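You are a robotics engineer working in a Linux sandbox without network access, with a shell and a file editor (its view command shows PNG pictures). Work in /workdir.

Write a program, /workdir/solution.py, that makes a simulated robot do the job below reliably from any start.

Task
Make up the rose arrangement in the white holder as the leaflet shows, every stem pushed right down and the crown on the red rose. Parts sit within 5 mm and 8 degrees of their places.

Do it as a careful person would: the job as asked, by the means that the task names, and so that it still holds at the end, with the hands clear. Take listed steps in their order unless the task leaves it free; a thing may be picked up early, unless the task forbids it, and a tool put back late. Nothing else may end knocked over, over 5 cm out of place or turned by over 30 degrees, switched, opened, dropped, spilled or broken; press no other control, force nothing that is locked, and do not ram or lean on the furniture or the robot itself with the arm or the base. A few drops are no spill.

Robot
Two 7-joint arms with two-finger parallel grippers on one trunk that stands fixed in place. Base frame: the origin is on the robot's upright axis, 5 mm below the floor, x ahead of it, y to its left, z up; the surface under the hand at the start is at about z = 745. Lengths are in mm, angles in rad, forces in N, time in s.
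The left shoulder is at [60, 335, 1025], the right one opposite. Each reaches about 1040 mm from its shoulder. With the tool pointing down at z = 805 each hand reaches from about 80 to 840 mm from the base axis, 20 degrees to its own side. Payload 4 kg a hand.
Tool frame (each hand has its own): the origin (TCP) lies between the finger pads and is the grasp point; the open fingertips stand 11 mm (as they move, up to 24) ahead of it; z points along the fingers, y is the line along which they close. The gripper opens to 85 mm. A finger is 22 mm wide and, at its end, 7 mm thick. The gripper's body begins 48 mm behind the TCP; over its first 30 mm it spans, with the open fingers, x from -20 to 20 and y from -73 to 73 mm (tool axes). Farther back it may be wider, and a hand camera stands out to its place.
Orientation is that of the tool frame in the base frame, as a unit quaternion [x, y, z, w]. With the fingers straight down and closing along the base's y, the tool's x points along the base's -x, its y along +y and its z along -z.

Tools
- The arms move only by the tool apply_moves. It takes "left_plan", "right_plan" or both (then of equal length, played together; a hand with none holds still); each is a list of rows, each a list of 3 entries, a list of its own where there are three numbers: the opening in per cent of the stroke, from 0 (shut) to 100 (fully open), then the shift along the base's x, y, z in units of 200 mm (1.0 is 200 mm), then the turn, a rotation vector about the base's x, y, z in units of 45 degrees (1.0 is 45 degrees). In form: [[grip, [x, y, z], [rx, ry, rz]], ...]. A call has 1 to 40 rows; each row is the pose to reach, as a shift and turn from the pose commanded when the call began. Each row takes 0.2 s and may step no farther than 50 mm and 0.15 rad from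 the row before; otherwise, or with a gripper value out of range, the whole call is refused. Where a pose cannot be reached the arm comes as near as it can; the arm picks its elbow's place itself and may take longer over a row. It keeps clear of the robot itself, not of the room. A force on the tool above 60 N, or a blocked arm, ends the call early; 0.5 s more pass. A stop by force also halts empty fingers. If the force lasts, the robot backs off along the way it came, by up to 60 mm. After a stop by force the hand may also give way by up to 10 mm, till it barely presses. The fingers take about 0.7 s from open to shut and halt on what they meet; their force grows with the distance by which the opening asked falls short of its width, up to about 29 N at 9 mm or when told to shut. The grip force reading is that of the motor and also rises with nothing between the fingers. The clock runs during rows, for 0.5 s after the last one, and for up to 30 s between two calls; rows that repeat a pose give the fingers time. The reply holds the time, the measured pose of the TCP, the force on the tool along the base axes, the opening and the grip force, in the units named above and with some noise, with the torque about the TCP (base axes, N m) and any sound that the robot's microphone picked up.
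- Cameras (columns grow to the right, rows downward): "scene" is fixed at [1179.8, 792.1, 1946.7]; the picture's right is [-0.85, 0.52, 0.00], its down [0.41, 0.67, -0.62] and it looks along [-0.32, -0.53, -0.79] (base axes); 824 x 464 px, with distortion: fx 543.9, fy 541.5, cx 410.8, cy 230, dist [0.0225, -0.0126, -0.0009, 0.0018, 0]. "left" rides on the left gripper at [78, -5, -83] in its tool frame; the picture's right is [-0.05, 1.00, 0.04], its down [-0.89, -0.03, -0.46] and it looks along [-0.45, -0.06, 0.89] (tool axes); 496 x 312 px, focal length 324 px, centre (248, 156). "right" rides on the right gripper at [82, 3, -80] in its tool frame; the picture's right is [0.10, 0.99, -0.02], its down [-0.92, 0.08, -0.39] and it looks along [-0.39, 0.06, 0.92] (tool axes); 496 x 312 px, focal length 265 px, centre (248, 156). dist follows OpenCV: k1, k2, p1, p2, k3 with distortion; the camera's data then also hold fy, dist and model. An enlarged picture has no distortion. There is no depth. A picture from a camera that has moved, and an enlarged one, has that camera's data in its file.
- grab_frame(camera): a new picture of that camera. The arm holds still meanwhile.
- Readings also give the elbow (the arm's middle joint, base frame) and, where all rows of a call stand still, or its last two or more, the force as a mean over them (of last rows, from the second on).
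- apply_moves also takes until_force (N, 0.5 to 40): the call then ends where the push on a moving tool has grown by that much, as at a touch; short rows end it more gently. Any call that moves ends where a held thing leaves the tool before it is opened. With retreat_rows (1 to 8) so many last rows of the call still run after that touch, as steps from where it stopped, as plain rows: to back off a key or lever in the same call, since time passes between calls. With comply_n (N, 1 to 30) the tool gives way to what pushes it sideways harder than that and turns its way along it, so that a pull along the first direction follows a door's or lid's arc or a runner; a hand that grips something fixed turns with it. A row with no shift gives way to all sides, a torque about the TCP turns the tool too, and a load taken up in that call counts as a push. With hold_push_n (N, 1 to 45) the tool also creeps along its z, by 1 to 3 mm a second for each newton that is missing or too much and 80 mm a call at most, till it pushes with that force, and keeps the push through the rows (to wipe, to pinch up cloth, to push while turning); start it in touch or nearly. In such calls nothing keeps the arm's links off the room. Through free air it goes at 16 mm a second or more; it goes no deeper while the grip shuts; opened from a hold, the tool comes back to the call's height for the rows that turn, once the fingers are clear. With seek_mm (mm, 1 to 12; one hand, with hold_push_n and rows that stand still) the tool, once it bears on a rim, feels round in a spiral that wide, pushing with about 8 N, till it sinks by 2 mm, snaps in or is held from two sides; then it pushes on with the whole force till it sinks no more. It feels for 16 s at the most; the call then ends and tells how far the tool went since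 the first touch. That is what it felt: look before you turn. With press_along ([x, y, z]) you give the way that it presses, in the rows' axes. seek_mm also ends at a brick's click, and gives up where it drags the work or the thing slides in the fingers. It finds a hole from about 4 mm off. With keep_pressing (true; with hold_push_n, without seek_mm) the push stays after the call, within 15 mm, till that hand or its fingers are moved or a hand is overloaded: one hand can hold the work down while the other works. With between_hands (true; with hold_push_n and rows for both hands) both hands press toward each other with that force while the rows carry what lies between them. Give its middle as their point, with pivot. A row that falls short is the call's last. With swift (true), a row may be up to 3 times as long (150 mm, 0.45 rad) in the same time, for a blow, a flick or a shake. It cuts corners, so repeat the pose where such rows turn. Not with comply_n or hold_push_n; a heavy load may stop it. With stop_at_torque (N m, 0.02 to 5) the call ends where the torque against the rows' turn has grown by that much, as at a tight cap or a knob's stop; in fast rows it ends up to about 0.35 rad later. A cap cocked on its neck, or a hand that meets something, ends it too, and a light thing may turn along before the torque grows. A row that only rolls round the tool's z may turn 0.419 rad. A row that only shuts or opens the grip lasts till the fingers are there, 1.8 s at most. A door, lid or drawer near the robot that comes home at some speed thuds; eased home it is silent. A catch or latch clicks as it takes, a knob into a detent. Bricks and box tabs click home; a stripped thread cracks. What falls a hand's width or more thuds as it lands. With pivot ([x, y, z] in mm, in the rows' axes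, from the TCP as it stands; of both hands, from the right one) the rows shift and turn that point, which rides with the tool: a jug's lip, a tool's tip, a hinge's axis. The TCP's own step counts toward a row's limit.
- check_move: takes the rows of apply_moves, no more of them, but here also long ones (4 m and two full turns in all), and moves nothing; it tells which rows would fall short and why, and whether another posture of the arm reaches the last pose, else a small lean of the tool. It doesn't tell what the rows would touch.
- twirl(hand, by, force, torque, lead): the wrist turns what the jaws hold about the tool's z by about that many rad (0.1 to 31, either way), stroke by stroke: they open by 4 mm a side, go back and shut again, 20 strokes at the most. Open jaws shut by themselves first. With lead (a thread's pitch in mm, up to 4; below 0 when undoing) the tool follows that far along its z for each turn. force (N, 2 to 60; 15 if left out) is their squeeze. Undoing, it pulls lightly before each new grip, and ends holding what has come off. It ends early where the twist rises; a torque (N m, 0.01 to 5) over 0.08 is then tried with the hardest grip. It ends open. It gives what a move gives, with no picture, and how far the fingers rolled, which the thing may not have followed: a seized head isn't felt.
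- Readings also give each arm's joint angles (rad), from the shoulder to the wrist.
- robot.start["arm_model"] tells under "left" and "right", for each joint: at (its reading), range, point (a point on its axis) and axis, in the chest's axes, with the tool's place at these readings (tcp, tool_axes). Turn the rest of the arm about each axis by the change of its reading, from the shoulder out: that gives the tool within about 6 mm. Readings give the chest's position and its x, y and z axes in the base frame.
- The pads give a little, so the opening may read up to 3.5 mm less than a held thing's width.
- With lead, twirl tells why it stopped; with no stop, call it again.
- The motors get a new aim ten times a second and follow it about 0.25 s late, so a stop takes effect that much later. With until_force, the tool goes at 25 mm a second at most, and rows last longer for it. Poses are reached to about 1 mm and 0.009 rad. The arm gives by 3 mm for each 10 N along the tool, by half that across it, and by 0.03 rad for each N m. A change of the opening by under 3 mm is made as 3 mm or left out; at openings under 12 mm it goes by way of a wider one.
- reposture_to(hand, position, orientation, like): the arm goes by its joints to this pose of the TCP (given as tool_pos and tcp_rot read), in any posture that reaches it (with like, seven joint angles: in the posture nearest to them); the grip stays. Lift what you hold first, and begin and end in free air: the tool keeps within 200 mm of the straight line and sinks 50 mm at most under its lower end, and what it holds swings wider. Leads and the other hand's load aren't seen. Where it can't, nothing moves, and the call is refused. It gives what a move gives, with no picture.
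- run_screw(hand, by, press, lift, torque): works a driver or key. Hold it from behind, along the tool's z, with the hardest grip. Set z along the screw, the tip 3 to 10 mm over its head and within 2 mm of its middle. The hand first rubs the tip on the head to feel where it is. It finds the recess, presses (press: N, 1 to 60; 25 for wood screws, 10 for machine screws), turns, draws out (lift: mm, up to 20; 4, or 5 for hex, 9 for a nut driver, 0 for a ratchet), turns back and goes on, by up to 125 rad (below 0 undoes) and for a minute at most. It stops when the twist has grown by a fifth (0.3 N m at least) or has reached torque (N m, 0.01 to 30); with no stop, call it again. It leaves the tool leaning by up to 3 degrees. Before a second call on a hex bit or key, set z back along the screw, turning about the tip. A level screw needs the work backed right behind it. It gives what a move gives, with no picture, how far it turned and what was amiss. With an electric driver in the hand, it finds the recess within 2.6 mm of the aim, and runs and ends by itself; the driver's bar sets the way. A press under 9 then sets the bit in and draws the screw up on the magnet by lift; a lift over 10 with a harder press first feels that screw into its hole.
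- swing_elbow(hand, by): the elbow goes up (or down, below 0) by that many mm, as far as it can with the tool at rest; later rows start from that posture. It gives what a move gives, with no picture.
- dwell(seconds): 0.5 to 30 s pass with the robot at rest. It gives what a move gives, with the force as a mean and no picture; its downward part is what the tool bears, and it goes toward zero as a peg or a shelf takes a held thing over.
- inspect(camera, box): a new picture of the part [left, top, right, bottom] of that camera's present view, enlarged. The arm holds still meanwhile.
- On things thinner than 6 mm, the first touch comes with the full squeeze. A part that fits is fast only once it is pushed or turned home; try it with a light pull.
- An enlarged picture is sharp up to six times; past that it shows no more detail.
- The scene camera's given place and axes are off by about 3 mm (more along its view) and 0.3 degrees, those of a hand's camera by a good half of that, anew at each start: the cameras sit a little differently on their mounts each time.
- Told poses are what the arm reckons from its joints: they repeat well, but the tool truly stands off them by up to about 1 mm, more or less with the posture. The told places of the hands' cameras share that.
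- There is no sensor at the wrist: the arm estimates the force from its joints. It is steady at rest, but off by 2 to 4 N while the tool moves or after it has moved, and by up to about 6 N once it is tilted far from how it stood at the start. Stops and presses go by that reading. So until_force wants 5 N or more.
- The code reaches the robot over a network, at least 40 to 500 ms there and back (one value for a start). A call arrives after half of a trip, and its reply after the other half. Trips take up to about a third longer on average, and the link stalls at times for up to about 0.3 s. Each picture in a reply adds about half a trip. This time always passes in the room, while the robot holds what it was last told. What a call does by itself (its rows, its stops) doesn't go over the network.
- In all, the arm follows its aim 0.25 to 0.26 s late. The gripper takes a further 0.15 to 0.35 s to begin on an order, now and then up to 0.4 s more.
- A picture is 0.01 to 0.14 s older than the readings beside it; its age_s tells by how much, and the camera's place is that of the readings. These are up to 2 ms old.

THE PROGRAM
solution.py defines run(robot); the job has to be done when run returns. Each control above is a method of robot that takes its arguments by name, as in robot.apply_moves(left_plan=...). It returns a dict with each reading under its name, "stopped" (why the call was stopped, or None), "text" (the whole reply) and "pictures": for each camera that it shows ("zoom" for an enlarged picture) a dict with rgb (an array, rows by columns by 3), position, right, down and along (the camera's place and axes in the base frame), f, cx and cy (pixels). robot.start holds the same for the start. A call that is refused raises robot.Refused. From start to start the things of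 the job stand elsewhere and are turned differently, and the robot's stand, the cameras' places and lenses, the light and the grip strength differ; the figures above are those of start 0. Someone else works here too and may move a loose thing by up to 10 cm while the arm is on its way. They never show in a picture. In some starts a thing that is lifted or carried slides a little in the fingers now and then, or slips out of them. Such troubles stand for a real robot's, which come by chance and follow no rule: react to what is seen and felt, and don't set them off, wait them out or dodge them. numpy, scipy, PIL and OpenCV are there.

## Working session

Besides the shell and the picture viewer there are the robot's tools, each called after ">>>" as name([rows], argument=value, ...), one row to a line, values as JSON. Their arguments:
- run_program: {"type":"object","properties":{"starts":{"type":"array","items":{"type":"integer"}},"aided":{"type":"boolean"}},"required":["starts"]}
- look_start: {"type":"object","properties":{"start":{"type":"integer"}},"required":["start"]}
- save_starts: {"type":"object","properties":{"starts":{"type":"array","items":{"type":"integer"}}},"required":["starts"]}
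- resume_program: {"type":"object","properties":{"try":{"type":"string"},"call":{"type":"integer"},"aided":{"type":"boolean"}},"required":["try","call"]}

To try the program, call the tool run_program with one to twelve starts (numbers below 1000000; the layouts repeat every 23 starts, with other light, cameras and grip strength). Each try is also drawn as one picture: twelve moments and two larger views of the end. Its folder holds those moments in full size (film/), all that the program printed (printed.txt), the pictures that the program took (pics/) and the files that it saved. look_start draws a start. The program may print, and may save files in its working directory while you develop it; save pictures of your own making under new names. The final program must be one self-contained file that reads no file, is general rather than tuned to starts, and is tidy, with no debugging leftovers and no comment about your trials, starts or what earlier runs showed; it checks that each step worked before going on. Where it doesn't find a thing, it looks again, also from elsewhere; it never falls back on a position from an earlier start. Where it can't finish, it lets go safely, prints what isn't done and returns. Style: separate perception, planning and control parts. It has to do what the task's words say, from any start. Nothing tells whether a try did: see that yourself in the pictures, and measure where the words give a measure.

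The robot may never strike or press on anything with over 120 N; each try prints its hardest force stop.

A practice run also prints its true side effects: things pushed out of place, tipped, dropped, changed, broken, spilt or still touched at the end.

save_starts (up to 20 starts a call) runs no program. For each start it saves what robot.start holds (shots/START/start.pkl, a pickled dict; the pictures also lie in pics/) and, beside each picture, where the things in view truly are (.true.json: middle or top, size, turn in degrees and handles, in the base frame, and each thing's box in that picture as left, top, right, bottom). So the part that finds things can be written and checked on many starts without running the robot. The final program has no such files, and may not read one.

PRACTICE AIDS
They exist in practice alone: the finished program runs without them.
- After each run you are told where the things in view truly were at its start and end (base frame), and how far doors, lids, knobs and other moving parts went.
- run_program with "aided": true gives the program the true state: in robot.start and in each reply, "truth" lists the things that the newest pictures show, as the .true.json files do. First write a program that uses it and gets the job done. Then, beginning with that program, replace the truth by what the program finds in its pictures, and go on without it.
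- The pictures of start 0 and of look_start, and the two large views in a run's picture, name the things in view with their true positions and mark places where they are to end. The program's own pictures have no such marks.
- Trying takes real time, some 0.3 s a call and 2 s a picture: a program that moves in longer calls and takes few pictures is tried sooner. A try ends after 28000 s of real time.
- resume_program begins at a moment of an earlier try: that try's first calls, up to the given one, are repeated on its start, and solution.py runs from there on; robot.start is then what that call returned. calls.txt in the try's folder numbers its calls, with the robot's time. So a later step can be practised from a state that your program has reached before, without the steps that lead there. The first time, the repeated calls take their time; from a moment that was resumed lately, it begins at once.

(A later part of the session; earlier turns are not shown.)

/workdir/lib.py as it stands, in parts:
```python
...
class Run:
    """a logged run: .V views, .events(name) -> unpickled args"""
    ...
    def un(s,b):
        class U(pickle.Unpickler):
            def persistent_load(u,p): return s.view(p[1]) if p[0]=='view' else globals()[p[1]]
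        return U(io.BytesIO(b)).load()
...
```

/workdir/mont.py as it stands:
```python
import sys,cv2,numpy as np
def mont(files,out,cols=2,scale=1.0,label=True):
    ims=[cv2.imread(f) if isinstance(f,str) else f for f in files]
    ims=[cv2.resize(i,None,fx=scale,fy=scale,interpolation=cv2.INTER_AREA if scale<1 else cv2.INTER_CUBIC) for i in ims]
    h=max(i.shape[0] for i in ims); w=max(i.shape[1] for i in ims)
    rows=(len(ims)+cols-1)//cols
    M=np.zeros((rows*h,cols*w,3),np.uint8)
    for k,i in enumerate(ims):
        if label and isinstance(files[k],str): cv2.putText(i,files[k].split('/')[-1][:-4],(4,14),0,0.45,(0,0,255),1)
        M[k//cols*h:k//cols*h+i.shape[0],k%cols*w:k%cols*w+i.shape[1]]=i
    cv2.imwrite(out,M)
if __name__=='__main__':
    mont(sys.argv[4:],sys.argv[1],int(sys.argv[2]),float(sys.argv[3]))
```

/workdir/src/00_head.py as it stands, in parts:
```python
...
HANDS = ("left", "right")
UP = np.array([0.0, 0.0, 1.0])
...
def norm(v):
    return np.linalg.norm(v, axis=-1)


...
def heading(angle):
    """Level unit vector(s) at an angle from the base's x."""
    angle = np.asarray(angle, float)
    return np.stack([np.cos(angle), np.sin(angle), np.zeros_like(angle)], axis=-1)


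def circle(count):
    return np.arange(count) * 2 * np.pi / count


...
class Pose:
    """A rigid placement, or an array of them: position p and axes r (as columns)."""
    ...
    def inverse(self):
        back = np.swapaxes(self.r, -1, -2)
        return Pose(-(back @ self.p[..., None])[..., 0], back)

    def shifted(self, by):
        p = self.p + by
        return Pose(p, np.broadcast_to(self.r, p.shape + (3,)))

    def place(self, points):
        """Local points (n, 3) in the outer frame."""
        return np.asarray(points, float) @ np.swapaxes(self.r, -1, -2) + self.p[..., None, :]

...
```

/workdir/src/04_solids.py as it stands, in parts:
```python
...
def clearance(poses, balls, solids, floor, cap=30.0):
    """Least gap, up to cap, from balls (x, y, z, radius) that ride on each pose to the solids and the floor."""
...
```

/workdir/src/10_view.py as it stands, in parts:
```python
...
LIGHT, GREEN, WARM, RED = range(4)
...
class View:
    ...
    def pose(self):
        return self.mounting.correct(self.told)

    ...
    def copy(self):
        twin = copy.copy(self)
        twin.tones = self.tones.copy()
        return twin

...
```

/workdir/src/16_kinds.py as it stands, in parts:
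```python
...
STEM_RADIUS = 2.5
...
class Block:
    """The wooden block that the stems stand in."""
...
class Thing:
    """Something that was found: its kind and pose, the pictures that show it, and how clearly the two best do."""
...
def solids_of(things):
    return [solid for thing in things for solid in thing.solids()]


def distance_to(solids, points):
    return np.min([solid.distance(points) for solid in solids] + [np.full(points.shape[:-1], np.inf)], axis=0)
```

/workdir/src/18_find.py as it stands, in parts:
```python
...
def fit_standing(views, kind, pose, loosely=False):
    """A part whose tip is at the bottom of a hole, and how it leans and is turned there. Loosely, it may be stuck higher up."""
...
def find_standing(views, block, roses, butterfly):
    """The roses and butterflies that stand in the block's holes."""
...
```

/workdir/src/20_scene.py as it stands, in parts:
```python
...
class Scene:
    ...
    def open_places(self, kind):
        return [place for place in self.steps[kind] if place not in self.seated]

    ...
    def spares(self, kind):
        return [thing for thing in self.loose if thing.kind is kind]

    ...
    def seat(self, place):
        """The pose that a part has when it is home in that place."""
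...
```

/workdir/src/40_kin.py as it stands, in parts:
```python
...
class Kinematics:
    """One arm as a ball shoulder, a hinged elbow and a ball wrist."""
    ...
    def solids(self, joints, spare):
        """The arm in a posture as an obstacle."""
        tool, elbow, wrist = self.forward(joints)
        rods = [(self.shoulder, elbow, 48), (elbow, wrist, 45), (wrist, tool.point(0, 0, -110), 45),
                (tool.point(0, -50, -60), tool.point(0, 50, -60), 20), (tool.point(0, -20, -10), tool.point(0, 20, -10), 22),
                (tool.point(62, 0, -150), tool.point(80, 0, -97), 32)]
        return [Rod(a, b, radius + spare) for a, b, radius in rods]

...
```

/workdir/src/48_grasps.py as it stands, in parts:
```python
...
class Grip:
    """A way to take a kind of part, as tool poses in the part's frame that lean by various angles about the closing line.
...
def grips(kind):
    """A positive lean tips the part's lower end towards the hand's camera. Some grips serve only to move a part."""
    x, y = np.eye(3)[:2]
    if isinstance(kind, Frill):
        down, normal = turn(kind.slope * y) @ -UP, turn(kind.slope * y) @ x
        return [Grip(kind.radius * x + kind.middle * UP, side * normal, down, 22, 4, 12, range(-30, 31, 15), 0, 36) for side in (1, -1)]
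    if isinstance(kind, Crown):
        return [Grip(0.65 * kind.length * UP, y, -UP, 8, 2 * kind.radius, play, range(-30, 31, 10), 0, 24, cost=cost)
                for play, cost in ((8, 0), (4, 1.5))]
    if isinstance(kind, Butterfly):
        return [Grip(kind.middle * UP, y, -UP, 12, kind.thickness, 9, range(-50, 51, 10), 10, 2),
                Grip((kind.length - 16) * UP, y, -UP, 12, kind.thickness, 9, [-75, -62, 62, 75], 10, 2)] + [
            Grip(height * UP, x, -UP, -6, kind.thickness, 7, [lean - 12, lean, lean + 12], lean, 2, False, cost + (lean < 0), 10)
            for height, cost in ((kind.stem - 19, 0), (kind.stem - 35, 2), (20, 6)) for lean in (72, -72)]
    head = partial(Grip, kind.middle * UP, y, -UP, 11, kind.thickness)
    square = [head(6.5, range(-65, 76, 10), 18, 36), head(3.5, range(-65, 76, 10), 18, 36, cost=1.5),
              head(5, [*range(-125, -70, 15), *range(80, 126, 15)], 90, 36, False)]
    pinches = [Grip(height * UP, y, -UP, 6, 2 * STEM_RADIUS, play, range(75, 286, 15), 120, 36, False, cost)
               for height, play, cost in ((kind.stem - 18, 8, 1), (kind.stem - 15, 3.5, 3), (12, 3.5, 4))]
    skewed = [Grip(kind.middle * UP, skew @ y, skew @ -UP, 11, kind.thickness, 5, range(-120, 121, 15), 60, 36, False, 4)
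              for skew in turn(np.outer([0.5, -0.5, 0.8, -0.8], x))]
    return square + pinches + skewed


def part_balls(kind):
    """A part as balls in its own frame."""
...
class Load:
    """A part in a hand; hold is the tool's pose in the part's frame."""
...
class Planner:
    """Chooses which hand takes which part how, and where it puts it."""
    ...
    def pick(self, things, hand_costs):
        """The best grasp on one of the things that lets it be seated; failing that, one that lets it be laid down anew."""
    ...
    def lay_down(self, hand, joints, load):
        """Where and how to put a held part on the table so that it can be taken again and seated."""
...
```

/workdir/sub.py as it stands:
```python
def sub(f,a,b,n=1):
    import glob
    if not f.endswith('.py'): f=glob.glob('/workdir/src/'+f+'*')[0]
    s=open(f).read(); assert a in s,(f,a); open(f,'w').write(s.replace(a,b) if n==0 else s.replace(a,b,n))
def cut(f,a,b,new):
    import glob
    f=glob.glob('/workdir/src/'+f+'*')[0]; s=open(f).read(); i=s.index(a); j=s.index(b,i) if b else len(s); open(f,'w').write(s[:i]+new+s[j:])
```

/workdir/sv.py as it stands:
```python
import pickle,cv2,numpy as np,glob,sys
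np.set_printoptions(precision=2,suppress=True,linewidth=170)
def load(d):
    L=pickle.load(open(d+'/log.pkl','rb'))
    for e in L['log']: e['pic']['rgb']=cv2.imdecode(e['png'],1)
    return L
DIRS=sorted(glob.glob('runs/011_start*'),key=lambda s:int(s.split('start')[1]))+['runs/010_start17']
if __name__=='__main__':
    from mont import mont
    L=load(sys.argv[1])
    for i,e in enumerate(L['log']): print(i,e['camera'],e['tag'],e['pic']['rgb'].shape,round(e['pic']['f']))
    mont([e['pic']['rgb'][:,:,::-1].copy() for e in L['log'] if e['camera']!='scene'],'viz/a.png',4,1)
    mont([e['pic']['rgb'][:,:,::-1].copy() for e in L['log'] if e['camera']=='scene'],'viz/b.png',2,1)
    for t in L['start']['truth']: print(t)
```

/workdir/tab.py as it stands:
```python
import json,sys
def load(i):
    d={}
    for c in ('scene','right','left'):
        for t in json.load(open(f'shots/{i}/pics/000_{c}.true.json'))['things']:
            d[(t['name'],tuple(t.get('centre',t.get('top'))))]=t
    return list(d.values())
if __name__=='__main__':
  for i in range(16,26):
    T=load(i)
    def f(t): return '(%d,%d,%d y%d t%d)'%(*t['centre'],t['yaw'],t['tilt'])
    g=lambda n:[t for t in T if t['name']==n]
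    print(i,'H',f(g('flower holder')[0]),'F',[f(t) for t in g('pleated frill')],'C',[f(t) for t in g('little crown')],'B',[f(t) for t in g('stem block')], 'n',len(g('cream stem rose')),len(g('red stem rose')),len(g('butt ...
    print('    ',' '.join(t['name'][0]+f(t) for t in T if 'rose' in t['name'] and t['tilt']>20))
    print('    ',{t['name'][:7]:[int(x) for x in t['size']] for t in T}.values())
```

View /workdir/viz/a.png

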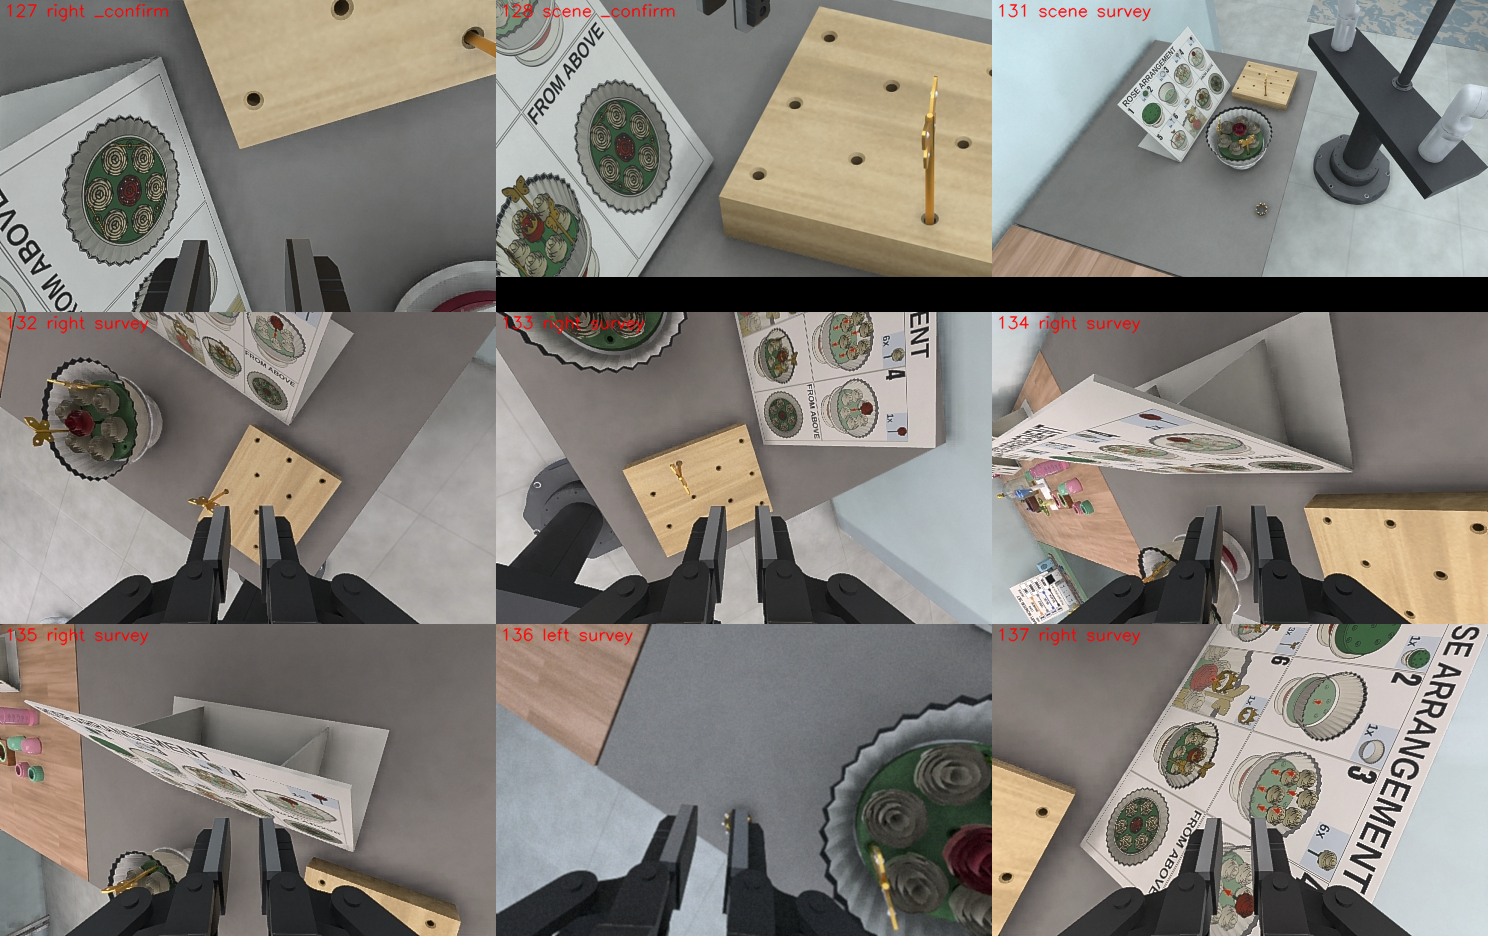

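```bash
cd /workdir && cat src/18_find.py
```

```text
# ---------------------------------------------------------------- Perception: finding things

def fit(kind, views, seeds, shift, swing, match=None, pivot=0.0, tries=1, penalty=lambda poses: 0):
    """The thing near one of the seed poses that the pictures bear out best."""
    match = match or kind.match

    def score(poses):
        return support(match, views, poses).sum(axis=0) - penalty(poses)

    seeds = joined([seeds])
    found = joined([climb(score, seeds[k], shift, swing, pivot) for k in np.argsort(-score(seeds))[:tries]])
    best = found[np.argmax(score(found))]
    return Thing(kind, best, views, support(match, views, best[None])[:, 0])


def fit_pearls(views, kind, rough):
    """The crown near a rough pose, measured by its eight pearls."""
    layers = {view: kind.pearliness(view, rough.p) for view in views}

    def match(view, poses):
        return np.nan_to_num(view.sample(poses.place(kind.pearl_ring[::6]), layers[view])).mean(axis=1)

    tilts = turn(grid_around(np.zeros(3), 14, 7) / 100)
    shifts = upright(np.vstack([grid_around(height * UP, 5, 1.25) for height in range(-4, 5, 2)]), circle(80)[:10])
    seeds = (rough @ Pose(kind.length * (UP - tilt[:, 2]), tilt) @ shifts for tilt in tilts)
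    seeds = joined([some[cheapest(-support(match, views, some).sum(axis=0), 1)] for some in seeds])
    return fit(kind, views, seeds, 0.7, 0.04, match, kind.length, 4, lambda poses: 0.003 * norm(poses.p - rough.p))


def patches(views, tone, level, height, smallest, largest):
    """Middles of the patches of a tone that have a fitting area (mm2), taken to be at a height."""
    places = []
    for view in views:
        for pixels in blobs(view.tones[..., tone] > level):
            if len(pixels) > 8:
                place = view.at_height(pixels.mean(axis=0), height)
                if smallest < len(pixels) / view.project(place)[1] ** 2 < largest:
                    places.append(place)
    return np.reshape(places, (-1, 3))


def find_leaflet(views, kind, near):
    seeds = []
    right, up = kind.PRINTS[0][:2]
    for height in range(225, 320, 15):
        places = patches(views, GREEN, 0.15, kind.table + up * height, 900, 9000)
        prints = upright(thinned(places[norm(places - near) < 650], 8), circle(48))
        seeds.append(prints @ Pose(-height * kind.on_face(right, up), np.eye(3)))
    if len(joined(seeds).p):
        leaflet = fit(kind, views, joined(seeds), 10, [0, 0, 0.06], tries=3)
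        return leaflet if leaflet.best > 0.4 else None


def find_block(views, kind, near, radius):
    places = grid_around(near, radius, 12)
    square = grid_around(2 * kind.half[2] * UP, 90, 30)
    wooden = np.max([np.mean(view.sample(places[:, None] + square)[..., WARM] > 0.25, axis=1) for view in views], axis=0)
    if wooden.max() >= 0.5:
        seeds = upright(places[wooden >= 0.5][:1500], circle(36)[:18])
        rough = fit(kind, views, seeds, [8, 8, 0], [0, 0, 0.08], partial(kind.match, width=12)).pose
        block = fit(kind, views, upright(rough.p[None], bearing(rough.x) + circle(2)), [3, 3, 0], [0, 0, 0.03], tries=2)
        return block if block.best > 0.4 else None


def find_frill(views, kind, near, radius):
    """The frill standing level, with its foot at the height of near."""
    rough = fit(kind, views, upright(grid_around(near, radius, 8)), [4, 4, 0], 0, partial(kind.match, width=14))
    frill = fit(kind, views, rough.pose, [2, 2, 0], 0)
    return frill if frill.best > 0.3 else None


def find_crown(views, kind, near, radius, solids):
    places = patches(views, WARM, 0.3, near[2] + kind.middle, 80, 1500)
    places = places[(norm(places - near) < radius) & (distance_to(solids, places) > 10)]
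    if len(places):
        seeds = upright((thinned(places, 6)[:, None] + grid_around(-kind.middle * UP, 12, 3)).reshape(-1, 3))
        crown = fit(kind, views, seeds, [2, 2, 0], 0)
        return crown if crown.best > 0.45 and crown.second > 0.3 else None


def stem_points(views, tone, near, radius, height, solids):
    """Points in the room that two or more pictures show on something thin of that tone."""
    scales = [view.f / norm(view.pose.p - near) for view in views]
    layers = [cv2.morphologyEx(view.tones[..., tone], cv2.MORPH_TOPHAT, disc(14 * scale)) for view, scale in zip(views, scales)]
    found = [np.zeros((0, 3))]
    for view, layer, scale in zip(views, layers, scales):
        crest = (layer > 0.09) & (layer > 0.85 * cv2.dilate(layer, disc(5)))
        pixels = thinned(np.argwhere(crest)[:, ::-1], 5 * scale)
        pixels = pixels[norm(view.at_height(pixels, near[2]) - near) < radius]
        if len(pixels):
            points = np.stack([view.at_height(pixels, near[2] + z) for z in np.arange(1, height, 2.0)], axis=1)
            votes = sum(soft(second.sample(points, thin), 0.1) * (angle_between(second.pose.p - points, view.pose.p - points) > 0.2)
                        for second, thin in zip(views, layers))
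            enough = np.maximum(0.45, 0.7 * votes.max(axis=1, keepdims=True))
            found.append(points[(votes > enough) & (votes >= ndimage.maximum_filter1d(votes, 11))])
    points = thinned(np.vstack(found), 3)
    return points[distance_to(solids, points) > 0]


def stem_seeds(views, tone, points):
    """Poses of stems that begin at one of the points and run through another; the best of those that are alike."""
    spans = norm(points[:, None] - points)
    first, second = np.nonzero((spans > 9) & (spans < 50))
    lines = thinned(np.hstack([points[first], 20 * unit(points[second] - points[first])]), 3)
    lines = lines[::len(lines) // 12000 + 1]
    seeds = Pose(lines[:, :3] - lines[:, 3:] / 8, axes_from(lines[:, 3:], np.cross(UP, lines[:, 3:]) + 1e-6))
    if not len(lines):
        return seeds
    order = np.argsort(-support(lambda view, poses: sum(stem_match(view, poses, tone, 30)), views, seeds).sum(axis=0))
    return seeds[order[np.sort(np.unique(np.floor(lines[order] / 6), axis=0, return_index=True)[1])[:2500]]]


def find_loose(views, kinds, count, near, radius, solids):
    """Up to count stemmed parts of the kinds that lie about in any attitude; near is on the table."""
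    def unsteady(kind, poses):
        ends = poses.place([(0, 0, 3), (0, 0, kind.middle)])
        room = np.minimum(distance_to(solids + solids_of(found), ends), ends[..., 2] - near[2])
        sunk = np.maximum(0, [0, kind.thickness / 3] - room).sum(axis=1)
        return 0.1 * (sunk + np.maximum(0, room[:, 1] - kind.radius - 6))

    tone, found = kinds[0].tone, []
    views = [view.copy() for view in views]
    seeds = stem_seeds(views, tone, stem_points(views, tone, near, radius, 150, solids))
    while len(seeds.p) and len(found) < count:
        thing = max((fit(kind, views, seeds, 2.5, 0.1, pivot=kind.stem / 2, tries=2, penalty=partial(unsteady, kind)) for kind in kinds),
                    key=lambda thing: thing.clarity - unsteady(thing.kind, thing.pose[None])[0])
        if thing.best < 0.4:
            break
        if thing.best > 0.5 and thing.second > 0.3 and thing.pose.z[2] < 0.9:
            found.append(thing)
            thing.views = [view.copy() for view in thing.views]
        for view in views:
            view.erase(tone, np.linspace(thing.pose.p, thing.middle, 30), 4.5)
            view.erase(tone, thing.pose.point(0, 0, thing.kind.stem + 15)[None], thing.kind.radius)
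        seeds = seeds[distance_to(thing.solids(), seeds.p) > 4]
    return found


def fit_standing(views, kind, pose, loosely=False):
    """A part whose tip is at the bottom of a hole, and how it leans and is turned there. Loosely, it may be stuck higher up."""
    def strain(poses):
        height = np.maximum(0, poses.p[:, 2] - pose.p[2]) * loosely
        aside = poses.p - pose.p - np.outer(height, UP)
        lean = np.maximum(0, angle_between(poses.z, UP) - 0.08 - 0.004 * height)
        return 10 * lean + 0.05 * norm(aside) ** 2 + 0.008 * height + 0.3 * np.minimum(angle_between(poses.x, pose.x), 0.7)

    leans = grid_around(np.zeros(3), 72, 18) / 1000
    ways = upright(np.outer(range(0, 1 + 30 * loosely, 6), UP), np.radians(range(-90, 90, 10) if isinstance(kind, Butterfly) else [0]))
    seeds = pose @ ways[:, None] @ Pose(0 * leans, turn(leans))
    thing = fit(kind, views, seeds, 0.5 + loosely * UP, [0.015, 0.015, 0.08], kind.head_match, tries=2, penalty=strain)
    thing.stands = True
    return thing


def find_standing(views, block, roses, butterfly):
    """The roses and butterflies that stand in the block's holes."""
    found = []
    for number, tip in enumerate(block.pose.place(block.kind.bottoms)):
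        kinds, enough = (roses, 1.15) if number < len(Block.ROSE_HOLES) else ([butterfly], 0.45)
        thing = max((fit_standing(views, kind, Pose(tip, block.pose.r)) for kind in kinds), key=lambda thing: thing.clarity)
        if thing.clarity > enough:
            found.append(thing)
    return found


def find_again(thing, views):
    """A part as new pictures show it together with the earlier ones, and how clearly the new ones do."""
    kind, every = thing.kind, thing.views[-4:] + 2 * views
    match = kind.head_match if thing.stands and kind.stem else kind.match
    if thing.stands and kind.stem:
        found = fit_standing(every, kind, Pose(thing.pose.p, axes_from(UP, thing.pose.x)))
    elif kind.stem or thing.pose.z[2] < 0.999:
        found = fit(kind, every, thing.pose, 1.5, 0.04, pivot=kind.middle)
    else:
        found = fit(kind, every, thing.pose, [2, 2, 0], 0)
    if isinstance(kind, Crown):
        return found, fit_pearls(views, kind, found.pose).best
    return found, support(match, views, found.pose[None]).max()


# ---------------------------------------------------------------- Perception: measuring a part in the hand

def covered(profiles, step):
    """How far each profile keeps its first value before it falls to its last, and by how much it falls."""
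    high, low = profiles[..., :4].mean(axis=-1, keepdims=True), profiles[..., -5:].mean(axis=-1, keepdims=True)
    shares = np.clip((profiles - low) / np.maximum(high - low, 1e-3), 0, 1)
    return step * shares.sum(axis=-1), np.nan_to_num(high - low)[..., 0]


def trace_stem(view, kind, pose):
    """Points that a picture shows on the middle line of a stem, and in the middle of its round end if that is clear."""
    turned = facing(view, pose, 0)[0]
    line = pose.place(np.outer(np.arange(5, kind.stem - 2, 2.0), UP))
    offsets = np.arange(0.125, 6.5, 0.25)[:, None] * np.array([1, -1])[:, None, None] * turned.y
    sides, contrast = covered(view.sample(line[:, None, None] + offsets)[..., kind.tone], 0.25)
    clear = (contrast.min(axis=1) > 0.08) & (np.abs(sides.sum(axis=1) - 2 * STEM_RADIUS) < 1.6)
    line = (line + (sides[:, :1] - sides[:, 1:]) / 2 * turned.y)[clear]
    if clear.sum() < 4:
        return line[:0], line[:0]
    outward = -unit(across(pose.z, unit(view.pose.p - pose.p)))
    start = pose.point(0, 0, STEM_RADIUS) - 1.5 * outward
    run, contrast = covered(view.sample(start + np.arange(0.125, 8.5, 0.25)[None, :, None] * outward)[..., kind.tone], 0.25)
    end = start + (run[:, None] - sides[clear].mean()) * outward
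    return line, end[(contrast > 0.08) & clear[:4].any()]


def measure_stem(views, kind, rough, slid):
    """The pose of a held stem from pictures by its own hand, the scene camera and the other hand, with the doubt of tip and lean."""
    traces = [trace_stem(view, kind, rough) for view in views]
    camera_errors = np.c_[[0.35, 0.9] + [0.5] * (len(views) - 2)]

    def posed(values):
        return rough @ Pose(values[:3], turn(np.r_[values[3:5], 0]))

    def misfit(values):
        pose = posed(values)
        parts = [values[:5] / [8, 8, 8, 0.2, 0.2], values[5:], slid(pose) / [4, 0.9, 4]]
        for view, (line, end), offset in zip(views, traces, values[5:].reshape(-1, 3) * camera_errors):
            eye = view.pose.p
            parts.append(dot(line + offset - pose.p, unit(np.cross(pose.z, line - eye))) / 0.3)
            parts.append(dot(end + offset - pose.point(0, 0, STEM_RADIUS), unit(across(pose.z, unit(end - eye)))) / 0.4)
        return np.concatenate(parts)

    result = least_squares(misfit, np.zeros(5 + 3 * len(views)), loss="soft_l1", f_scale=2)
    doubt = np.sqrt(np.diag(np.linalg.pinv(result.jac.T @ result.jac))) * max(1, np.abs(result.x[5:]).max() / 2)
    return posed(result.x), norm(doubt[:3] * [1, 1, 0.4]), doubt[3:5].max()


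def find_held(views, kind, pads, expected):
    """The pose of a part that may have swung and slid between the pads, and whether the pictures make it sure."""
    swings = turn(np.radians([(x, y, 0) for x in (-6, 0, 6) for y in range(-60, 61, 4)]))
    slides = np.array([(x, 0, z) for x in range(-8, 9, 4) for z in range(-4, 9, 4)])
    motions = Pose(np.repeat(slides, len(swings), axis=0), np.tile(swings, (len(slides), 1, 1)))

    def slid(poses):
        return pads.local(poses.point(*expected.local(pads.p)))

    def strayed(poses):
        return slid(poses) ** 2 @ [0.001, 0.01, 0.001] + 0.3 * norm(turn_between(expected.r, poses.r))

    rough = fit(kind, views, pads @ motions @ pads.inverse() @ expected, 1.5, 0.04, pivot=kind.middle, tries=2, penalty=strayed)
    if isinstance(kind, Crown):
        crown = max((fit_pearls(views, kind, pose) for pose in (expected, rough.pose)), key=lambda crown: crown.clarity)
        return crown.pose, crown.best > 0.4
    if not kind.stem:
        return rough.pose, rough.second > 0.3
    pose = measure_stem(views, kind, rough.pose, slid)[0]
    pose, tip_doubt, lean_doubt = measure_stem(views, kind, pose, slid)
    return pose, tip_doubt < 1.8 and lean_doubt < 0.02
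```

```bash
cd /workdir && cat src/16_kinds.py src/12_fit.py
```

```text
# ---------------------------------------------------------------- Perception: the parts of the set
# A part's pose has its origin at the stem's tip or in the middle of the foot, and its z towards the top.

STEM_RADIUS = 2.5


def stem_match(view, poses, tone, length, hidden=0.0):
    """How clearly a picture shows a stem of that tone, and how clearly it ends at the tip."""
    poses, cosine = facing(view, poses, 0)
    heights = np.linspace(4, length - 4, 7)
    probes = np.array([(0, y, h) for h in heights for y in (-4.6, -1.2, 1.2, 4.6)])
    values = view.sample(poses.place(probes))[..., tone].reshape(-1, 7, 4)
    ridge = soft(np.minimum(values[..., 1] - values[..., 0], values[..., 2] - values[..., 3]), 0.08)
    in_sight = ramp(length - np.reshape(hidden, (-1, 1)) - heights, 0, 6)
    onward = unit(across(poses.z, unit(view.pose.p - poses.p)))[:, None]
    end = view.sample(poses.point(0, 0, 2)[:, None] + np.array([[-4.0], [0]]) * onward)[..., tone]
    return (np.sum(ridge * in_sight, axis=1) / np.maximum(in_sight.sum(axis=1), 3),
            soft(end[:, 1] - end[:, 0], 0.08) * in_sight[:, 0])


class Rose:
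    tone = GREEN

    def __init__(self, colour, scale):
        self.name, self.red = colour + " rose", colour == "red"
        self.length = scale * (113.7 if self.red else 89.1)
        self.stem, self.middle, self.radius = self.length - 43.5 * scale, self.length - 23 * scale, 22.3 * scale
        self.thickness, self.bud = 2 * self.radius, 13.4 * scale
        self.head = scale * np.array([(0, -42), (7, -42), (19, -34), (22.3, -27), (22, -16), (10, 0), (0, 0)]) + [0, self.length]

    def solids(self, pose):
        return [Lathe(pose, self.head), Rod(pose.point(0, 0, STEM_RADIUS), pose.point(0, 0, self.stem), STEM_RADIUS)]

    def head_match(self, view, poses):
        edge, normals = outline(view, poses, self.head[2:])
        middle = poses.point(0, 0, self.middle + 4)[:, None]
        inside, outside = view.sample(edge - 2.5 * normals), view.sample(edge + 2.5 * normals)
        face = view.sample(middle + (edge - middle) * np.resize([0.3, 0.65], 16)[:, None])
        if self.red:
            return soft(inside - outside, 0.15)[..., RED].mean(axis=1) * 0.6 + soft(face[..., RED], 0.1).mean(axis=1) * 0.4
        step = soft(np.abs(inside - outside) @ [1, 2, 1.5, 2], 0.25).mean(axis=1)
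        tinted = ramp(face[..., WARM], 0.02, 0.08) * ramp(face[..., WARM], 0.55, 0.4)
        cream = tinted * ramp(face[..., GREEN] + face[..., RED], 0.15, 0.05)
        return 1.2 * step * np.nan_to_num(cream).mean(axis=1)

    def match(self, view, poses):
        turned, cosine = facing(view, poses, self.stem)
        hidden = np.maximum(0, self.radius * cosine / np.sqrt(1.0001 - cosine ** 2) - 13)
        ridge, end = stem_match(view, poses, GREEN, self.stem, hidden)
        calyx = view.sample(turned.place(10 * heading(np.linspace(-1.4, 1.4, 5)) + (self.stem + 4) * UP))
        calyx = soft(calyx[..., GREEN], 0.08).mean(axis=1) * ramp(cosine, 0.45, 0.15)
        return 0.4 * ridge + 0.15 * end + 0.1 * calyx + 0.4 * self.head_match(view, poses)


class Butterfly:
    """Its wings spread along its x."""

    name, tone, thickness = "butterfly", WARM, 2 * STEM_RADIUS
    WING = np.array([(3, 104.2), (9.8, 95.6), (15.8, 95.3), (19.2, 100), (19, 109), (14.4, 114.4), (19.1, 119.6), (23.9, 124.8),
                     (24.5, 134.2), (14.4, 132.9), (3, 124.3)])

    def __init__(self, scale):
        self.length, self.stem, self.middle, self.radius = scale * np.array([134.5, 96, 116, 24.6])
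        corners = scale * np.insert(self.WING, 1, 0, axis=1)
        edge, normals = (corners[1:] + corners[:-1]) / 2, unit(np.cross([0, 1, 0], np.diff(corners, axis=0)))
        self.edge, self.normals = (np.vstack([half, half * [-1, 1, 1]]) for half in (edge, normals))

    def solids(self, pose):
        wings = Box(Pose(pose.point(0, 0, self.middle), pose.r), [self.radius, 3, self.length - self.middle])
        return [wings, Rod(pose.point(0, 0, STEM_RADIUS), pose.point(0, 0, self.stem), STEM_RADIUS)]

    def head_match(self, view, poses):
        edge, normals, faces = poses.place(self.edge), self.normals @ np.swapaxes(poses.r, -1, -2), poses.y[:, None]
        outward = unit(np.cross(np.cross(faces, normals), view.pose.p - edge))
        outward *= np.sign(dot(outward, normals))[..., None]
        rim = edge + 1.2 * np.abs(dot(outward, faces))[..., None] * outward
        return sum(soft((view.sample(edge - width * normals) - view.sample(rim + width * outward))[..., WARM], 0.15).mean(axis=1)
                   for width in (1, 2.4)) / 2

    def match(self, view, poses):
        ridge, end = stem_match(view, poses, WARM, self.stem)
        return 0.4 * ridge + 0.05 * end + 0.6 * self.head_match(view, poses)


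class Crown:
    name, tone, stem = "crown", WARM, 0

    def __init__(self, scale):
        self.length, self.middle, self.radius = scale * np.array([20.9, 10, 18.2])
        self.section = scale * np.array([(0, 0), (15.6, 0), (18.2, 20.9), (0, 20.9)])
        self.band = scale * np.array([(0, 0), (15.6, 0), (16.5, 12), (0, 12)])
        self.pearl_ring, self.pearl = scale * (16.4 * heading(circle(48)) + 20.4 * UP), scale * 1.82

    def solids(self, pose):
        return [Lathe(pose, self.section)]

    def match(self, view, poses):
        edge, normals = outline(view, poses, self.band, 20)
        inside, outside = (view.sample(edge + side * normals)[..., WARM] for side in (-1.2, 2.5))
        turned = facing(view, poses, self.middle)[0]
        wall = view.sample(turned.place(self.band[1, 0] * heading(circle(16)) + 5 * UP))[..., WARM]
        light = view.sample(turned.place(self.pearl_ring))
        light = np.nan_to_num(light[..., LIGHT] - light[..., WARM])
        beaded = np.abs(light @ np.exp(8j * circle(48))) / 48
        return 0.45 * soft(inside - outside, 0.2).mean(axis=1) + 0.3 * soft(wall, 0.3).mean(axis=1) + 0.4 * soft(beaded, 0.1)

    def pearliness(self, view, near):
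        """How much each pixel looks like the middle of a pearl: pale, with an edge all round."""
        size = self.pearl * view.project(near)[1]

        def moved(by):
            return cv2.warpAffine(view.tones, np.c_[np.eye(2), size * by[:2]], view.tones.shape[1::-1], borderMode=cv2.BORDER_REPLICATE)

        edges = [soft(np.abs(moved((1 - width) * way) - moved((1 + width) * way)).sum(axis=-1), 0.2)
                 for way in heading(circle(10)) for width in (0.2, 0.45)]
        return 2 * np.mean(edges, axis=0) ** 3 * ramp(cv2.GaussianBlur(view.tones[..., WARM], (0, 0), size / 2.5), 0.35, 0.15)


class Frill:
    name, tone, stem = "frill", LIGHT, 0

    def __init__(self, scale):
        self.length, self.middle, self.radius = scale * np.array([66.4, 63, 106])
        self.foot, self.slope = 81 * scale, np.radians(21)
        self.section = np.array([(0, 0), (self.foot + 3, 0), (self.radius + 3, self.length), (0, self.length)])

    def solids(self, pose):
        return [Lathe(pose, [*self.section[1:3], *(self.section[2:0:-1] - [6, 0])])]

    def match(self, view, poses, width=6.0):
        """Its rim is a black zigzag, between white pleats and whatever lies beyond."""
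        ways = heading(circle(91))
        rim = poses.place(self.radius * ways + self.middle * UP)
        normals = unit(np.cross(np.cross(UP, ways) @ np.swapaxes(poses.r, -1, -2), rim - view.pose.p))
        light = [view.sample(rim + side * normals)[..., LIGHT] for side in (-width, -width / 6, width / 6, width)]
        return 1.3 * soft(np.minimum(light[0], light[3]) - (light[1] + light[2]) / 2, 0.25).mean(axis=1)


class Block:
    """The wooden block that the stems stand in."""

    name, middle, stem = "block", 0.0, 0
    DEPTH = 32.2
    ROSE_HOLES = [(-35.5, -85.5), (35.5, -85.5), (-71, -22.6), (0, -22.6), (71, -22.6), (-35.5, 40), (35.5, 40)]
    PICK_HOLES = [(-69, 96.5), (0, 96.5), (69, 96.5)]

    def __init__(self, scale):
        self.half = scale * np.array([94.8, 113.8, 19])
        self.bottoms = scale * np.insert(self.ROSE_HOLES + self.PICK_HOLES, 2, 38 - self.DEPTH, axis=1)

    def solids(self, pose):
        return [Box(Pose(pose.point(0, 0, self.half[2]), pose.r), self.half)]

    def match(self, view, poses, width=3.0):
        normals = np.repeat(heading(circle(4)), 8, axis=0)
        foot = (normals + np.cross(UP, normals) * np.tile(np.linspace(-0.85, 0.85, 8), 4)[:, None]) * self.half
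        foot, normals = poses.place(foot), normals @ np.swapaxes(poses.r, -1, -2)
        edge = foot + 2 * self.half[2] * UP * (dot(normals, view.pose.p - foot) < 0)[..., None]
        step = soft((view.sample(edge - width * normals) - view.sample(edge + width * normals))[..., WARM], 0.15)
        mouths = poses.place(self.bottoms * [1, 1, 0] + 2 * self.half[2] * UP)
        around = view.sample(mouths[:, :, None] + 9 * heading(circle(4)))[..., LIGHT].min(axis=2)
        return step.mean(axis=1) + 0.5 * np.maximum(soft(around - view.sample(mouths)[..., LIGHT], 0.3), 0).mean(axis=1)


class Leaflet:
    """A folded board that stands like a tent. Its pose is in the middle of the ridge, with x from the print to the back."""

    name, middle, stem = "leaflet", 0.0, 0
    WIDTH, SPREAD = 1.575, 0.56
    PRINTS = [(0.138, 0.68, 0.085, GREEN, 1), (0.372, 0.11, 0.05, RED, 1), (0.862, 0.726, 0.02, RED, 1), (0.859, 0.218, 0.085, LIGHT, -1)]

    def __init__(self, table):
        self.table = table

    def solids(self, pose):
        height = pose.p[2] - self.table
        slants = [height * (side * self.SPREAD * pose.x - UP) for side in (-1, 1)]
        return [Box(Pose(pose.p + slant / 2, axes_from(slant, pose.y)), [self.WIDTH * height / 2 + 4, 6, norm(slant) / 2 + 4])
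                for slant in slants]

    def on_face(self, right, up):
        """Points of the print, given as shares of its width and height, for a leaflet 1 mm high."""
        right, up = np.broadcast_arrays(right, up)
        return np.stack([self.SPREAD * (up - 1), self.WIDTH * (0.5 - right), up - 1], axis=-1)

    def blank(self, views, pose):
        """Takes the print's green out of the pictures: the spots of the face that most of them show as green."""
        spots = pose.place((pose.p[2] - self.table) * self.on_face(*np.mgrid[0:1:120j, 0:1:90j]))
        greens = np.array([view.sample(spots, cv2.dilate(view.tones[..., GREEN], disc(3))) for view in views])
        printed = spots[np.sum(greens > 0.07, axis=0) > np.maximum(1, 0.45 * np.isfinite(greens).sum(axis=0))]
        for view in views:
            view.erase(GREEN, printed, 3)

    def match(self, view, poses):
        def tones(right, up):
            return view.sample(Pose(poses.p, (poses.p[:, 2, None, None] - self.table) * poses.r).place(self.on_face(right, up)))

        total, ring, run = 0, heading(circle(8)) * [1, 1.37, 0], np.linspace(0.08, 0.92, 8)
        for right, up, radius, tone, sign in self.PRINTS:
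            inside, outside = (tones(right + size * ring[:, 0], up + size * ring[:, 1]) for size in (0.6 * radius, radius + 0.03))
            total = total + 0.18 * soft(sign * (inside - outside)[..., tone], 0.15).mean(axis=1)
        for inner, outer in ((0.01, -0.015), (0.99, 1.015)):
            steps = np.hstack([tones(inner, run) - tones(outer, run), tones(run, inner) - tones(run, outer)])
            total = total + 0.2 * soft(steps[..., LIGHT], 0.15).mean(axis=1)
        return total


class Thing:
    """Something that was found: its kind and pose, the pictures that show it, and how clearly the two best do."""

    def __init__(self, kind, pose, views=(), seen=(0.0,)):
        self.kind, self.pose = kind, pose
        self.views = [view for view, merit in zip(views, seen) if merit > 0.3]
        self.best, self.second = np.sort(np.r_[0, 0, seen])[:-3:-1]
        self.clarity, self.stands = self.best + self.second, False

    middle = property(lambda self: self.pose.point(0, 0, self.kind.middle))

    def solids(self):
        return self.kind.solids(self.pose)

    def is_like(self, rival):
        return self.kind is rival.kind and norm(self.middle - rival.middle) < self.kind.radius


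def solids_of(things):
    return [solid for thing in things for solid in thing.solids()]


def distance_to(solids, points):
    return np.min([solid.distance(points) for solid in solids] + [np.full(points.shape[:-1], np.inf)], axis=0)


# ---------------------------------------------------------------- Perception: fitting shapes to pictures

def soft(contrast, half):
    """A contrast squeezed to between -1 and 1; what lies outside the picture counts for nothing."""
    return np.nan_to_num(contrast / (np.abs(contrast) + half))


def climb(score, pose, shift, swing, pivot=0.0, rounds=14):
    """The pose of highest score near a given one. Shift and swing spread the search along and about the base axes."""
    random = np.random.default_rng(0)
    spread = np.diag(np.r_[np.broadcast_to(shift, 3), np.broadcast_to(swing, 3)] ** 2.0)
    mean, anchor = np.zeros(6), pose.point(0, 0, pivot)

    def moved(steps):
        axes = turn(steps[..., 3:]) @ pose.r
        return Pose(anchor + steps[..., :3] - pivot * axes[..., 2], axes)

    for _ in range(rounds):
        steps = random.multivariate_normal(np.zeros(6), spread, 120, check_valid="ignore")
        steps[0] = 0
        best = steps[np.argsort(-score(moved(mean + steps)))[:14]]
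        weights = np.log(15 / np.arange(1, 15))
        mean = mean + weights @ best / weights.sum()
        spread = 0.25 * spread + 0.6 * (best.T * weights) @ best / weights.sum()
    return moved(mean)


def support(match, views, poses):
    """How well each picture bears out each pose, (view, pose); a picture in which the thing is hidden says nothing."""
    return np.array([np.maximum(match(view, poses), 0) for view in views]).reshape(len(views), len(poses.p))


def facing(view, poses, height):
    """The poses turned about their z till their x points to the camera, and the cosine of z to the line of sight."""
    sight = unit(view.pose.p - poses.point(0, 0, height))
    return Pose(poses.p, axes_from(poses.z, sight + 1e-6)), dot(sight, poses.z)


def outline(view, poses, section, count=16):
    """Points round the outline of a convex solid of revolution as a camera sees it, and their outward normals."""
    poses, cosine = facing(view, poses, section[:, 1].mean())
    sine, angles = np.sqrt(1 - np.minimum(cosine ** 2, 1))[:, None], circle(count) + np.pi / count
    normals = np.stack(np.broadcast_arrays(-cosine[:, None] * np.cos(angles), np.sin(angles), sine * np.cos(angles)), axis=-1)
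    level = normals * [1, 1, 0]
    corner = section[np.argmax(np.stack([norm(level), normals[..., 2]], axis=-1) @ section.T, axis=-1)]
    return poses.place(corner[..., :1] * unit(level) + corner[..., 1:] * UP), normals @ np.swapaxes(poses.r, -1, -2)


def upright(places, yaws=(0.0,)):
    """Poses that stand at each of the places with each of the turns."""
    return Pose(np.repeat(places, len(yaws), axis=0), np.tile(turn(np.outer(yaws, UP)), (len(places), 1, 1)))


def thinned(points, cell):
    """One of the points in each cell of a grid."""
    return points[np.unique(np.floor(points / cell), axis=0, return_index=True)[1]]


def grid_around(middle, radius, step):
    offsets = np.mgrid[-radius:radius + 1:step, -radius:radius + 1:step, 0:1].reshape(3, -1).T
    return middle + offsets[norm(offsets) <= radius]
```

```bash
cd /workdir && cat sub.py && python3 - <<'E'
from sub import *
cut('18','def find_standing','def find_again','''def find_standing(views, block, roses, butterfly):
    """The roses and butterflies that stand in the block's holes. A butterfly may have been stood in a rose's hole."""
    found = []
    for number, tip in enumerate(block.pose.place(block.kind.bottoms)):
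        for kinds, enough in [(roses, 1.15), ([butterfly], 0.9)] if number < len(Block.ROSE_HOLES) else [([butterfly], 0.45)]:
            thing = max((fit_standing(views, kind, Pose(tip, block.pose.r)) for kind in kinds), key=lambda thing: thing.clarity)
            if thing.clarity > enough:
                found.append(thing)
                break
    return found


''')
sub('18','thing.pose.z[2] < 0.9:','thing.pose.z[2] < thing.kind.steepest:')
sub('16','''class Rose:
    tone = GREEN
''','''class Rose:
    tone, steepest = GREEN, 0.9
''')
sub('16','name, tone, thickness = "butterfly", WARM, 2 * STEM_RADIUS','name, tone, steepest, thickness = "butterfly", WARM, 0.6, 2 * STEM_RADIUS')
sub('16','''and its z towards the top.
''','''and its z towards the top.
# Lying about, a stem rises by a slope (as a sine) up to the steepest.
''')
sub('20','''        thing.stands = True
        if isinstance(place, tuple):''','''        thing.stands, thing.clarity = True, 1.0
        if isinstance(place, tuple):''')
sub('48','''        return [Grip(kind.radius * x + kind.middle * UP, side * normal, down, 22, 4, 12, range(-30, 31, 15), 0, 36) for side in (1, -1)]''',
'''        return [Grip(kind.radius * x + kind.middle * UP + low * down, side * normal, down, 22 - low, 4, 12, leans, 0, 36, cost=low / 3)
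                for low, leans in ((0, range(-30, 31, 15)), (6, [-75, -60, -45, 45, 60, 75])) for side in (1, -1)]''')
E
grep -n "def find_standing" -A16 src/18_find.py | head -20
cat > t.py <<'E'
from lib import *
import tab
for i in range(23):
    T=tab.load(i); out=[]
    for n in ('holder','frill','crown','stem block','cream','butterfly'):
        D=[min(norm(np.array(t['centre'][:2])-[60,s*335]) for s in (1,-1)) for t in T if n in t['name']]
        X=[t['centre'][0] for t in T if n in t['name']]
        out.append('%s %d..%d x%d'%(n[:3],min(D),max(D),min(X)) if D else n+' -')
    print(i,' | '.join(out))
E
python3 t.py
```

```text
def sub(f,a,b,n=1):
    import glob
    if not f.endswith('.py'): f=glob.glob('/workdir/src/'+f+'*')[0]
    s=open(f).read(); assert a in s,(f,a); open(f,'w').write(s.replace(a,b) if n==0 else s.replace(a,b,n))
def cut(f,a,b,new):
    import glob
    f=glob.glob('/workdir/src/'+f+'*')[0]; s=open(f).read(); i=s.index(a); j=s.index(b,i) if b else len(s); open(f,'w').write(s[:i]+new+s[j:])
157:def find_standing(views, block, roses, butterfly):
158-    """The roses and butterflies that stand in the block's holes. A butterfly may have been stood in a rose's hole."""
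159-    found = []
160-    for number, tip in enumerate(block.pose.place(block.kind.bottoms)):
161-        for kinds, enough in [(roses, 1.15), ([butterfly], 0.9)] if number < len(Block.ROSE_HOLES) else [([butterfly], 0.45)]:
162-            thing = max((fit_standing(views, kind, Pose(tip, block.pose.r)) for kind in kinds), key=lambda thing: thing.clarity)
163-            if thing.clarity > enough:
164-                found.append(thing)
165-                break
166-    return found
167-
168-
169-def find_again(thing, views):
170-    """A part as new pictures show it together with the earlier ones, and how clearly the new ones do."""
171-    kind, every = thing.kind, thing.views[-4:] + 2 * views
172-    match = kind.head_match if thing.stands and kind.stem else kind.match
173-    if thing.stands and kind.stem:
0 hol 698..698 x701 | fri 798..798 x858 | cro 676..676 x727 | ste 554..554 x599 | cre 350..665 x396 | but 596..675 x656
1 hol 518..518 x530 | fri 406..406 x460 | cro 347..347 x343 | ste 494..494 x494 | cre 365..545 x384 | but 575..615 x583
2 hol 594..594 x653 | fri 777..777 x812 | cro 454..454 x514 | ste 562..562 x556 | cre 400..611 x329 | but 579..676 x614
3 hol 495..495 x553 | fri 634..634 x611 | cro 315..315 x374 | ste 460..460 x478 | cre 363..728 x385 | but 546..579 x572
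4 hol 388..388 x418 | fri 569..569 x466 | cro 376..376 x274 | ste 390..390 x406 | cre 198..438 x238 | but 463..503 x491
5 hol 518..518 x526 | fri 386..386 x446 | cro 335..335 x364 | ste 546..546 x573 | cre 398..597 x343 | but 610..659 x661
6 hol 638..638 x688 | fri 776..776 x818 | cro 476..476 x536 | ste 579..579 x552 | cre 388..622 x319 | but 591..679 x593
7 hol 652..652 x684 | fri 802..802 x862 | cro 518..518 x577 | ste 537..537 x548 | cre 405..800 x348 | but 521..642 x572
8 hol 507..507 x558 | fri 688..688 x650 | cro 354..354 x340 | ste 502..502 x516 | cre 275..555 x290 | but 563..631 x608
9 hol 707..707 x712 | fri 849..849 x906 | cro 668..668 x727 | ste 458..458 x502 | cre 383..630 x412 | but 476..577 x536
10 hol 496..496 x548 | fri 688..688 x653 | cro 295..295 x349 | ste 440..440 x464 | cre 343..564 x324 | but 528..552 x549
11 hol 656..656 x676 | fri 868..868 x903 | cro 688..688 x726 | ste 473..473 x530 | cre 257..525 x296 | but 478..588 x535
12 hol 512..512 x552 | fri 701..701 x652 | cro 477..477 x435 | ste 470..470 x510 | cre 293..563 x315 | but 559..584 x601
13 hol 434..434 x456 | fri 581..581 x384 | cro 271..271 x308 | ste 418..418 x467 | cre 280..467 x259 | but 499..535 x559
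14 hol 436..436 x455 | fri 609..609 x433 | cro 326..326 x285 | ste 425..425 x478 | cre 248..610 x274 | but 518..533 x550
15 hol 654..654 x693 | fri 878..878 x911 | cro 589..589 x549 | ste 422..422 x479 | cre 332..475 x352 | but 436..536 x491
16 hol 543..543 x585 | fri 662..662 x564 | cro 371..371 x394 | stem block - | cre 273..604 x329 | but 668..672 x652
17 hol 673..673 x724 | fri 811..811 x862 | cro 527..527 x580 | ste 600..600 x601 | cre 536..840 x491 | but 583..704 x628
18 hol 659..659 x675 | fri 840..840 x877 | cro 592..592 x578 | ste 431..431 x485 | cre 306..487 x325 | but 454..555 x512
19 hol 642..642 x656 | fri 595..595 x647 | cro 485..485 x508 | ste 570..570 x596 | cre 445..624 x432 | but 607..692 x660
20 hol 638..638 x650 | fri 775..775 x833 | cro 699..699 x756 | ste 535..535 x544 | cre 414..590 x365 | but 549..651 x597
21 hol 725..725 x740 | fri 897..897 x935 | cro 578..578 x581 | ste 486..486 x537 | cre 414..611 x387 | but 456..583 x516
22 hol 520..520 x553 | fri 543..543 x590 | cro 367..367 x394 | ste 648..648 x642 | cre 410..698 x416 | but 722..738 x724
```

```bash
cd /workdir && nproc && cat > t_far.py <<'E'
from lib import *
import glob,re
from multiprocessing import Pool
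def first_scenes():
    got={}
    for d in sorted(glob.glob('runs/0[12]*_start*'),reverse=True):
        n=int(d.split('start')[1])%23
        if n in got or int(d[5:8])<18: continue
        try:
            R=Run(d); e=[e for e in R.L['events'] if e[0]=='pick'][0]; P=R.un(e[3])[0]
            if P.scene.seated: continue
            for t in P.scene.loose+P.scene.fixtures: t.views=[]
            st=R.L['start']; chest=Pose(st['chest position'],np.array(st['chest axes']).T)
            got[n]=(P.scene,{h:Kinematics(st['arm_model'][h],chest) for h in HANDS})
        except Exception as x: pass
    return got
def play(S,K,kinds):
    P=Planner(S,K); out=[]
    for kind in S.steps:
        if kinds and kind.name not in kinds:
            for pl in S.open_places(kind): S.seated[pl]=Thing(kind,S.seat(pl))
            S.loose=[t for t in S.loose if t.kind is not kind]; continue
        n=0
        while S.open_places(kind) and S.spares(kind):
            n+=1; p=P.pick(S.spares(kind),{h:0 for h in HANDS})
            if p is None or n>14: out.append('FAIL %s n%d %s'%(kind.name,n,[t.middle.round() for t in S.spares(kind)][:2])); break
            hold=p.thing.pose.inverse()@p.tool; S.loose.remove(p.thing); L=Load(kind,p.grip,hold)
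            if p.direct:
                put=P.seat(p.hand,p.posture,L); S.seated[put.place]=Thing(kind,S.seat(put.place))
            else:
                put=kind is S.butterfly and P.seat(p.hand,p.posture,L,True); st=bool(put); put=put or P.lay_down(p.hand,p.posture,L)
                if put is None: out.append('NOLAY '+kind.name); break
                S.loose.append(Thing(kind,put.tool@hold.inverse())); S.loose[-1].stands=st
        for pl in S.open_places(kind): S.seated[pl]=Thing(kind,S.seat(pl))
    return out
def job(a):
    n,what,ang=a; S,K=copy.deepcopy(G[n]); d=100*heading(np.radians(ang))
    if what=='holder':
        if distance_to(solids_of(S.fixtures+S.loose),S.foot+d+np.vstack([90*heading(circle(24))+h*UP for h in (10,30,70)])).min()<10: return
        S.holder.top=S.holder.top+d; S.ground=np.vstack([S.ground,S.foot]); kinds=None; at=S.foot
    else:
        t=[t for t in S.loose if t.kind.name==what]
        if not t: return
        t=t[0]; t.pose=t.pose.shifted(d); kinds=[what]; at=t.middle
        if clearance(t.pose,part_balls(t.kind),S.solids(t),-np.inf)<10: return
        S.ground=np.vstack([S.ground,t.middle])
    return a,at.round()[:2],play(S,K,kinds)
if __name__=='__main__':
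    import os
    if not os.path.exists('scenes/first.pkl'): pickle.dump(first_scenes(),open('scenes/first.pkl','wb'))
    G=pickle.load(open('scenes/first.pkl','rb')); print(sorted(G))
    J=[(n,w,a) for w in sys.argv[1].split(',') for n in (map(int,sys.argv[3:]) if sys.argv[3:] else sorted(G)) for a in range(0,360,int(sys.argv[2]))]
    ok=0
    with Pool(os.cpu_count()) as p:
        for r in p.imap(job,J):
            if r and r[2]: print(r,flush=True)
            elif r: ok+=1
    print('ok',ok)
E
OMP_NUM_THREADS=1 timeout 560 python3 t_far.py frill,crown 45 2>&1 | cut -c1-200 | head -50
```

```text
2
[0, 1, 2, 3, 4, 5, 6, 7, 8, 9, 10, 11, 12, 13, 14, 15, 16, 17, 18, 19, 20, 21, 22]
((0, 'crown', 225), array([657., 153.]), ['FAIL crown n1 [array([657., 153., 754.])]'])
((0, 'crown', 315), array([798., 153.]), ['FAIL crown n1 [array([798., 153., 754.])]'])
((3, 'crown', 45), array([445., 436.]), ['FAIL crown n1 [array([445., 436., 747.])]'])
((5, 'crown', 0), array([463., 193.]), ['FAIL crown n1 [array([463., 193., 757.])]'])
((6, 'crown', 0), array([636., 317.]), ['FAIL crown n1 [array([636., 317., 756.])]'])
((17, 'crown', 45), array([651., 316.]), ['FAIL crown n1 [array([651., 316., 742.])]'])
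((20, 'crown', 225), array([687., 194.]), ['FAIL crown n1 [array([687., 194., 740.])]'])
((20, 'crown', 270), array([757., 164.]), ['FAIL crown n1 [array([757., 164., 740.])]'])
ok 283
```

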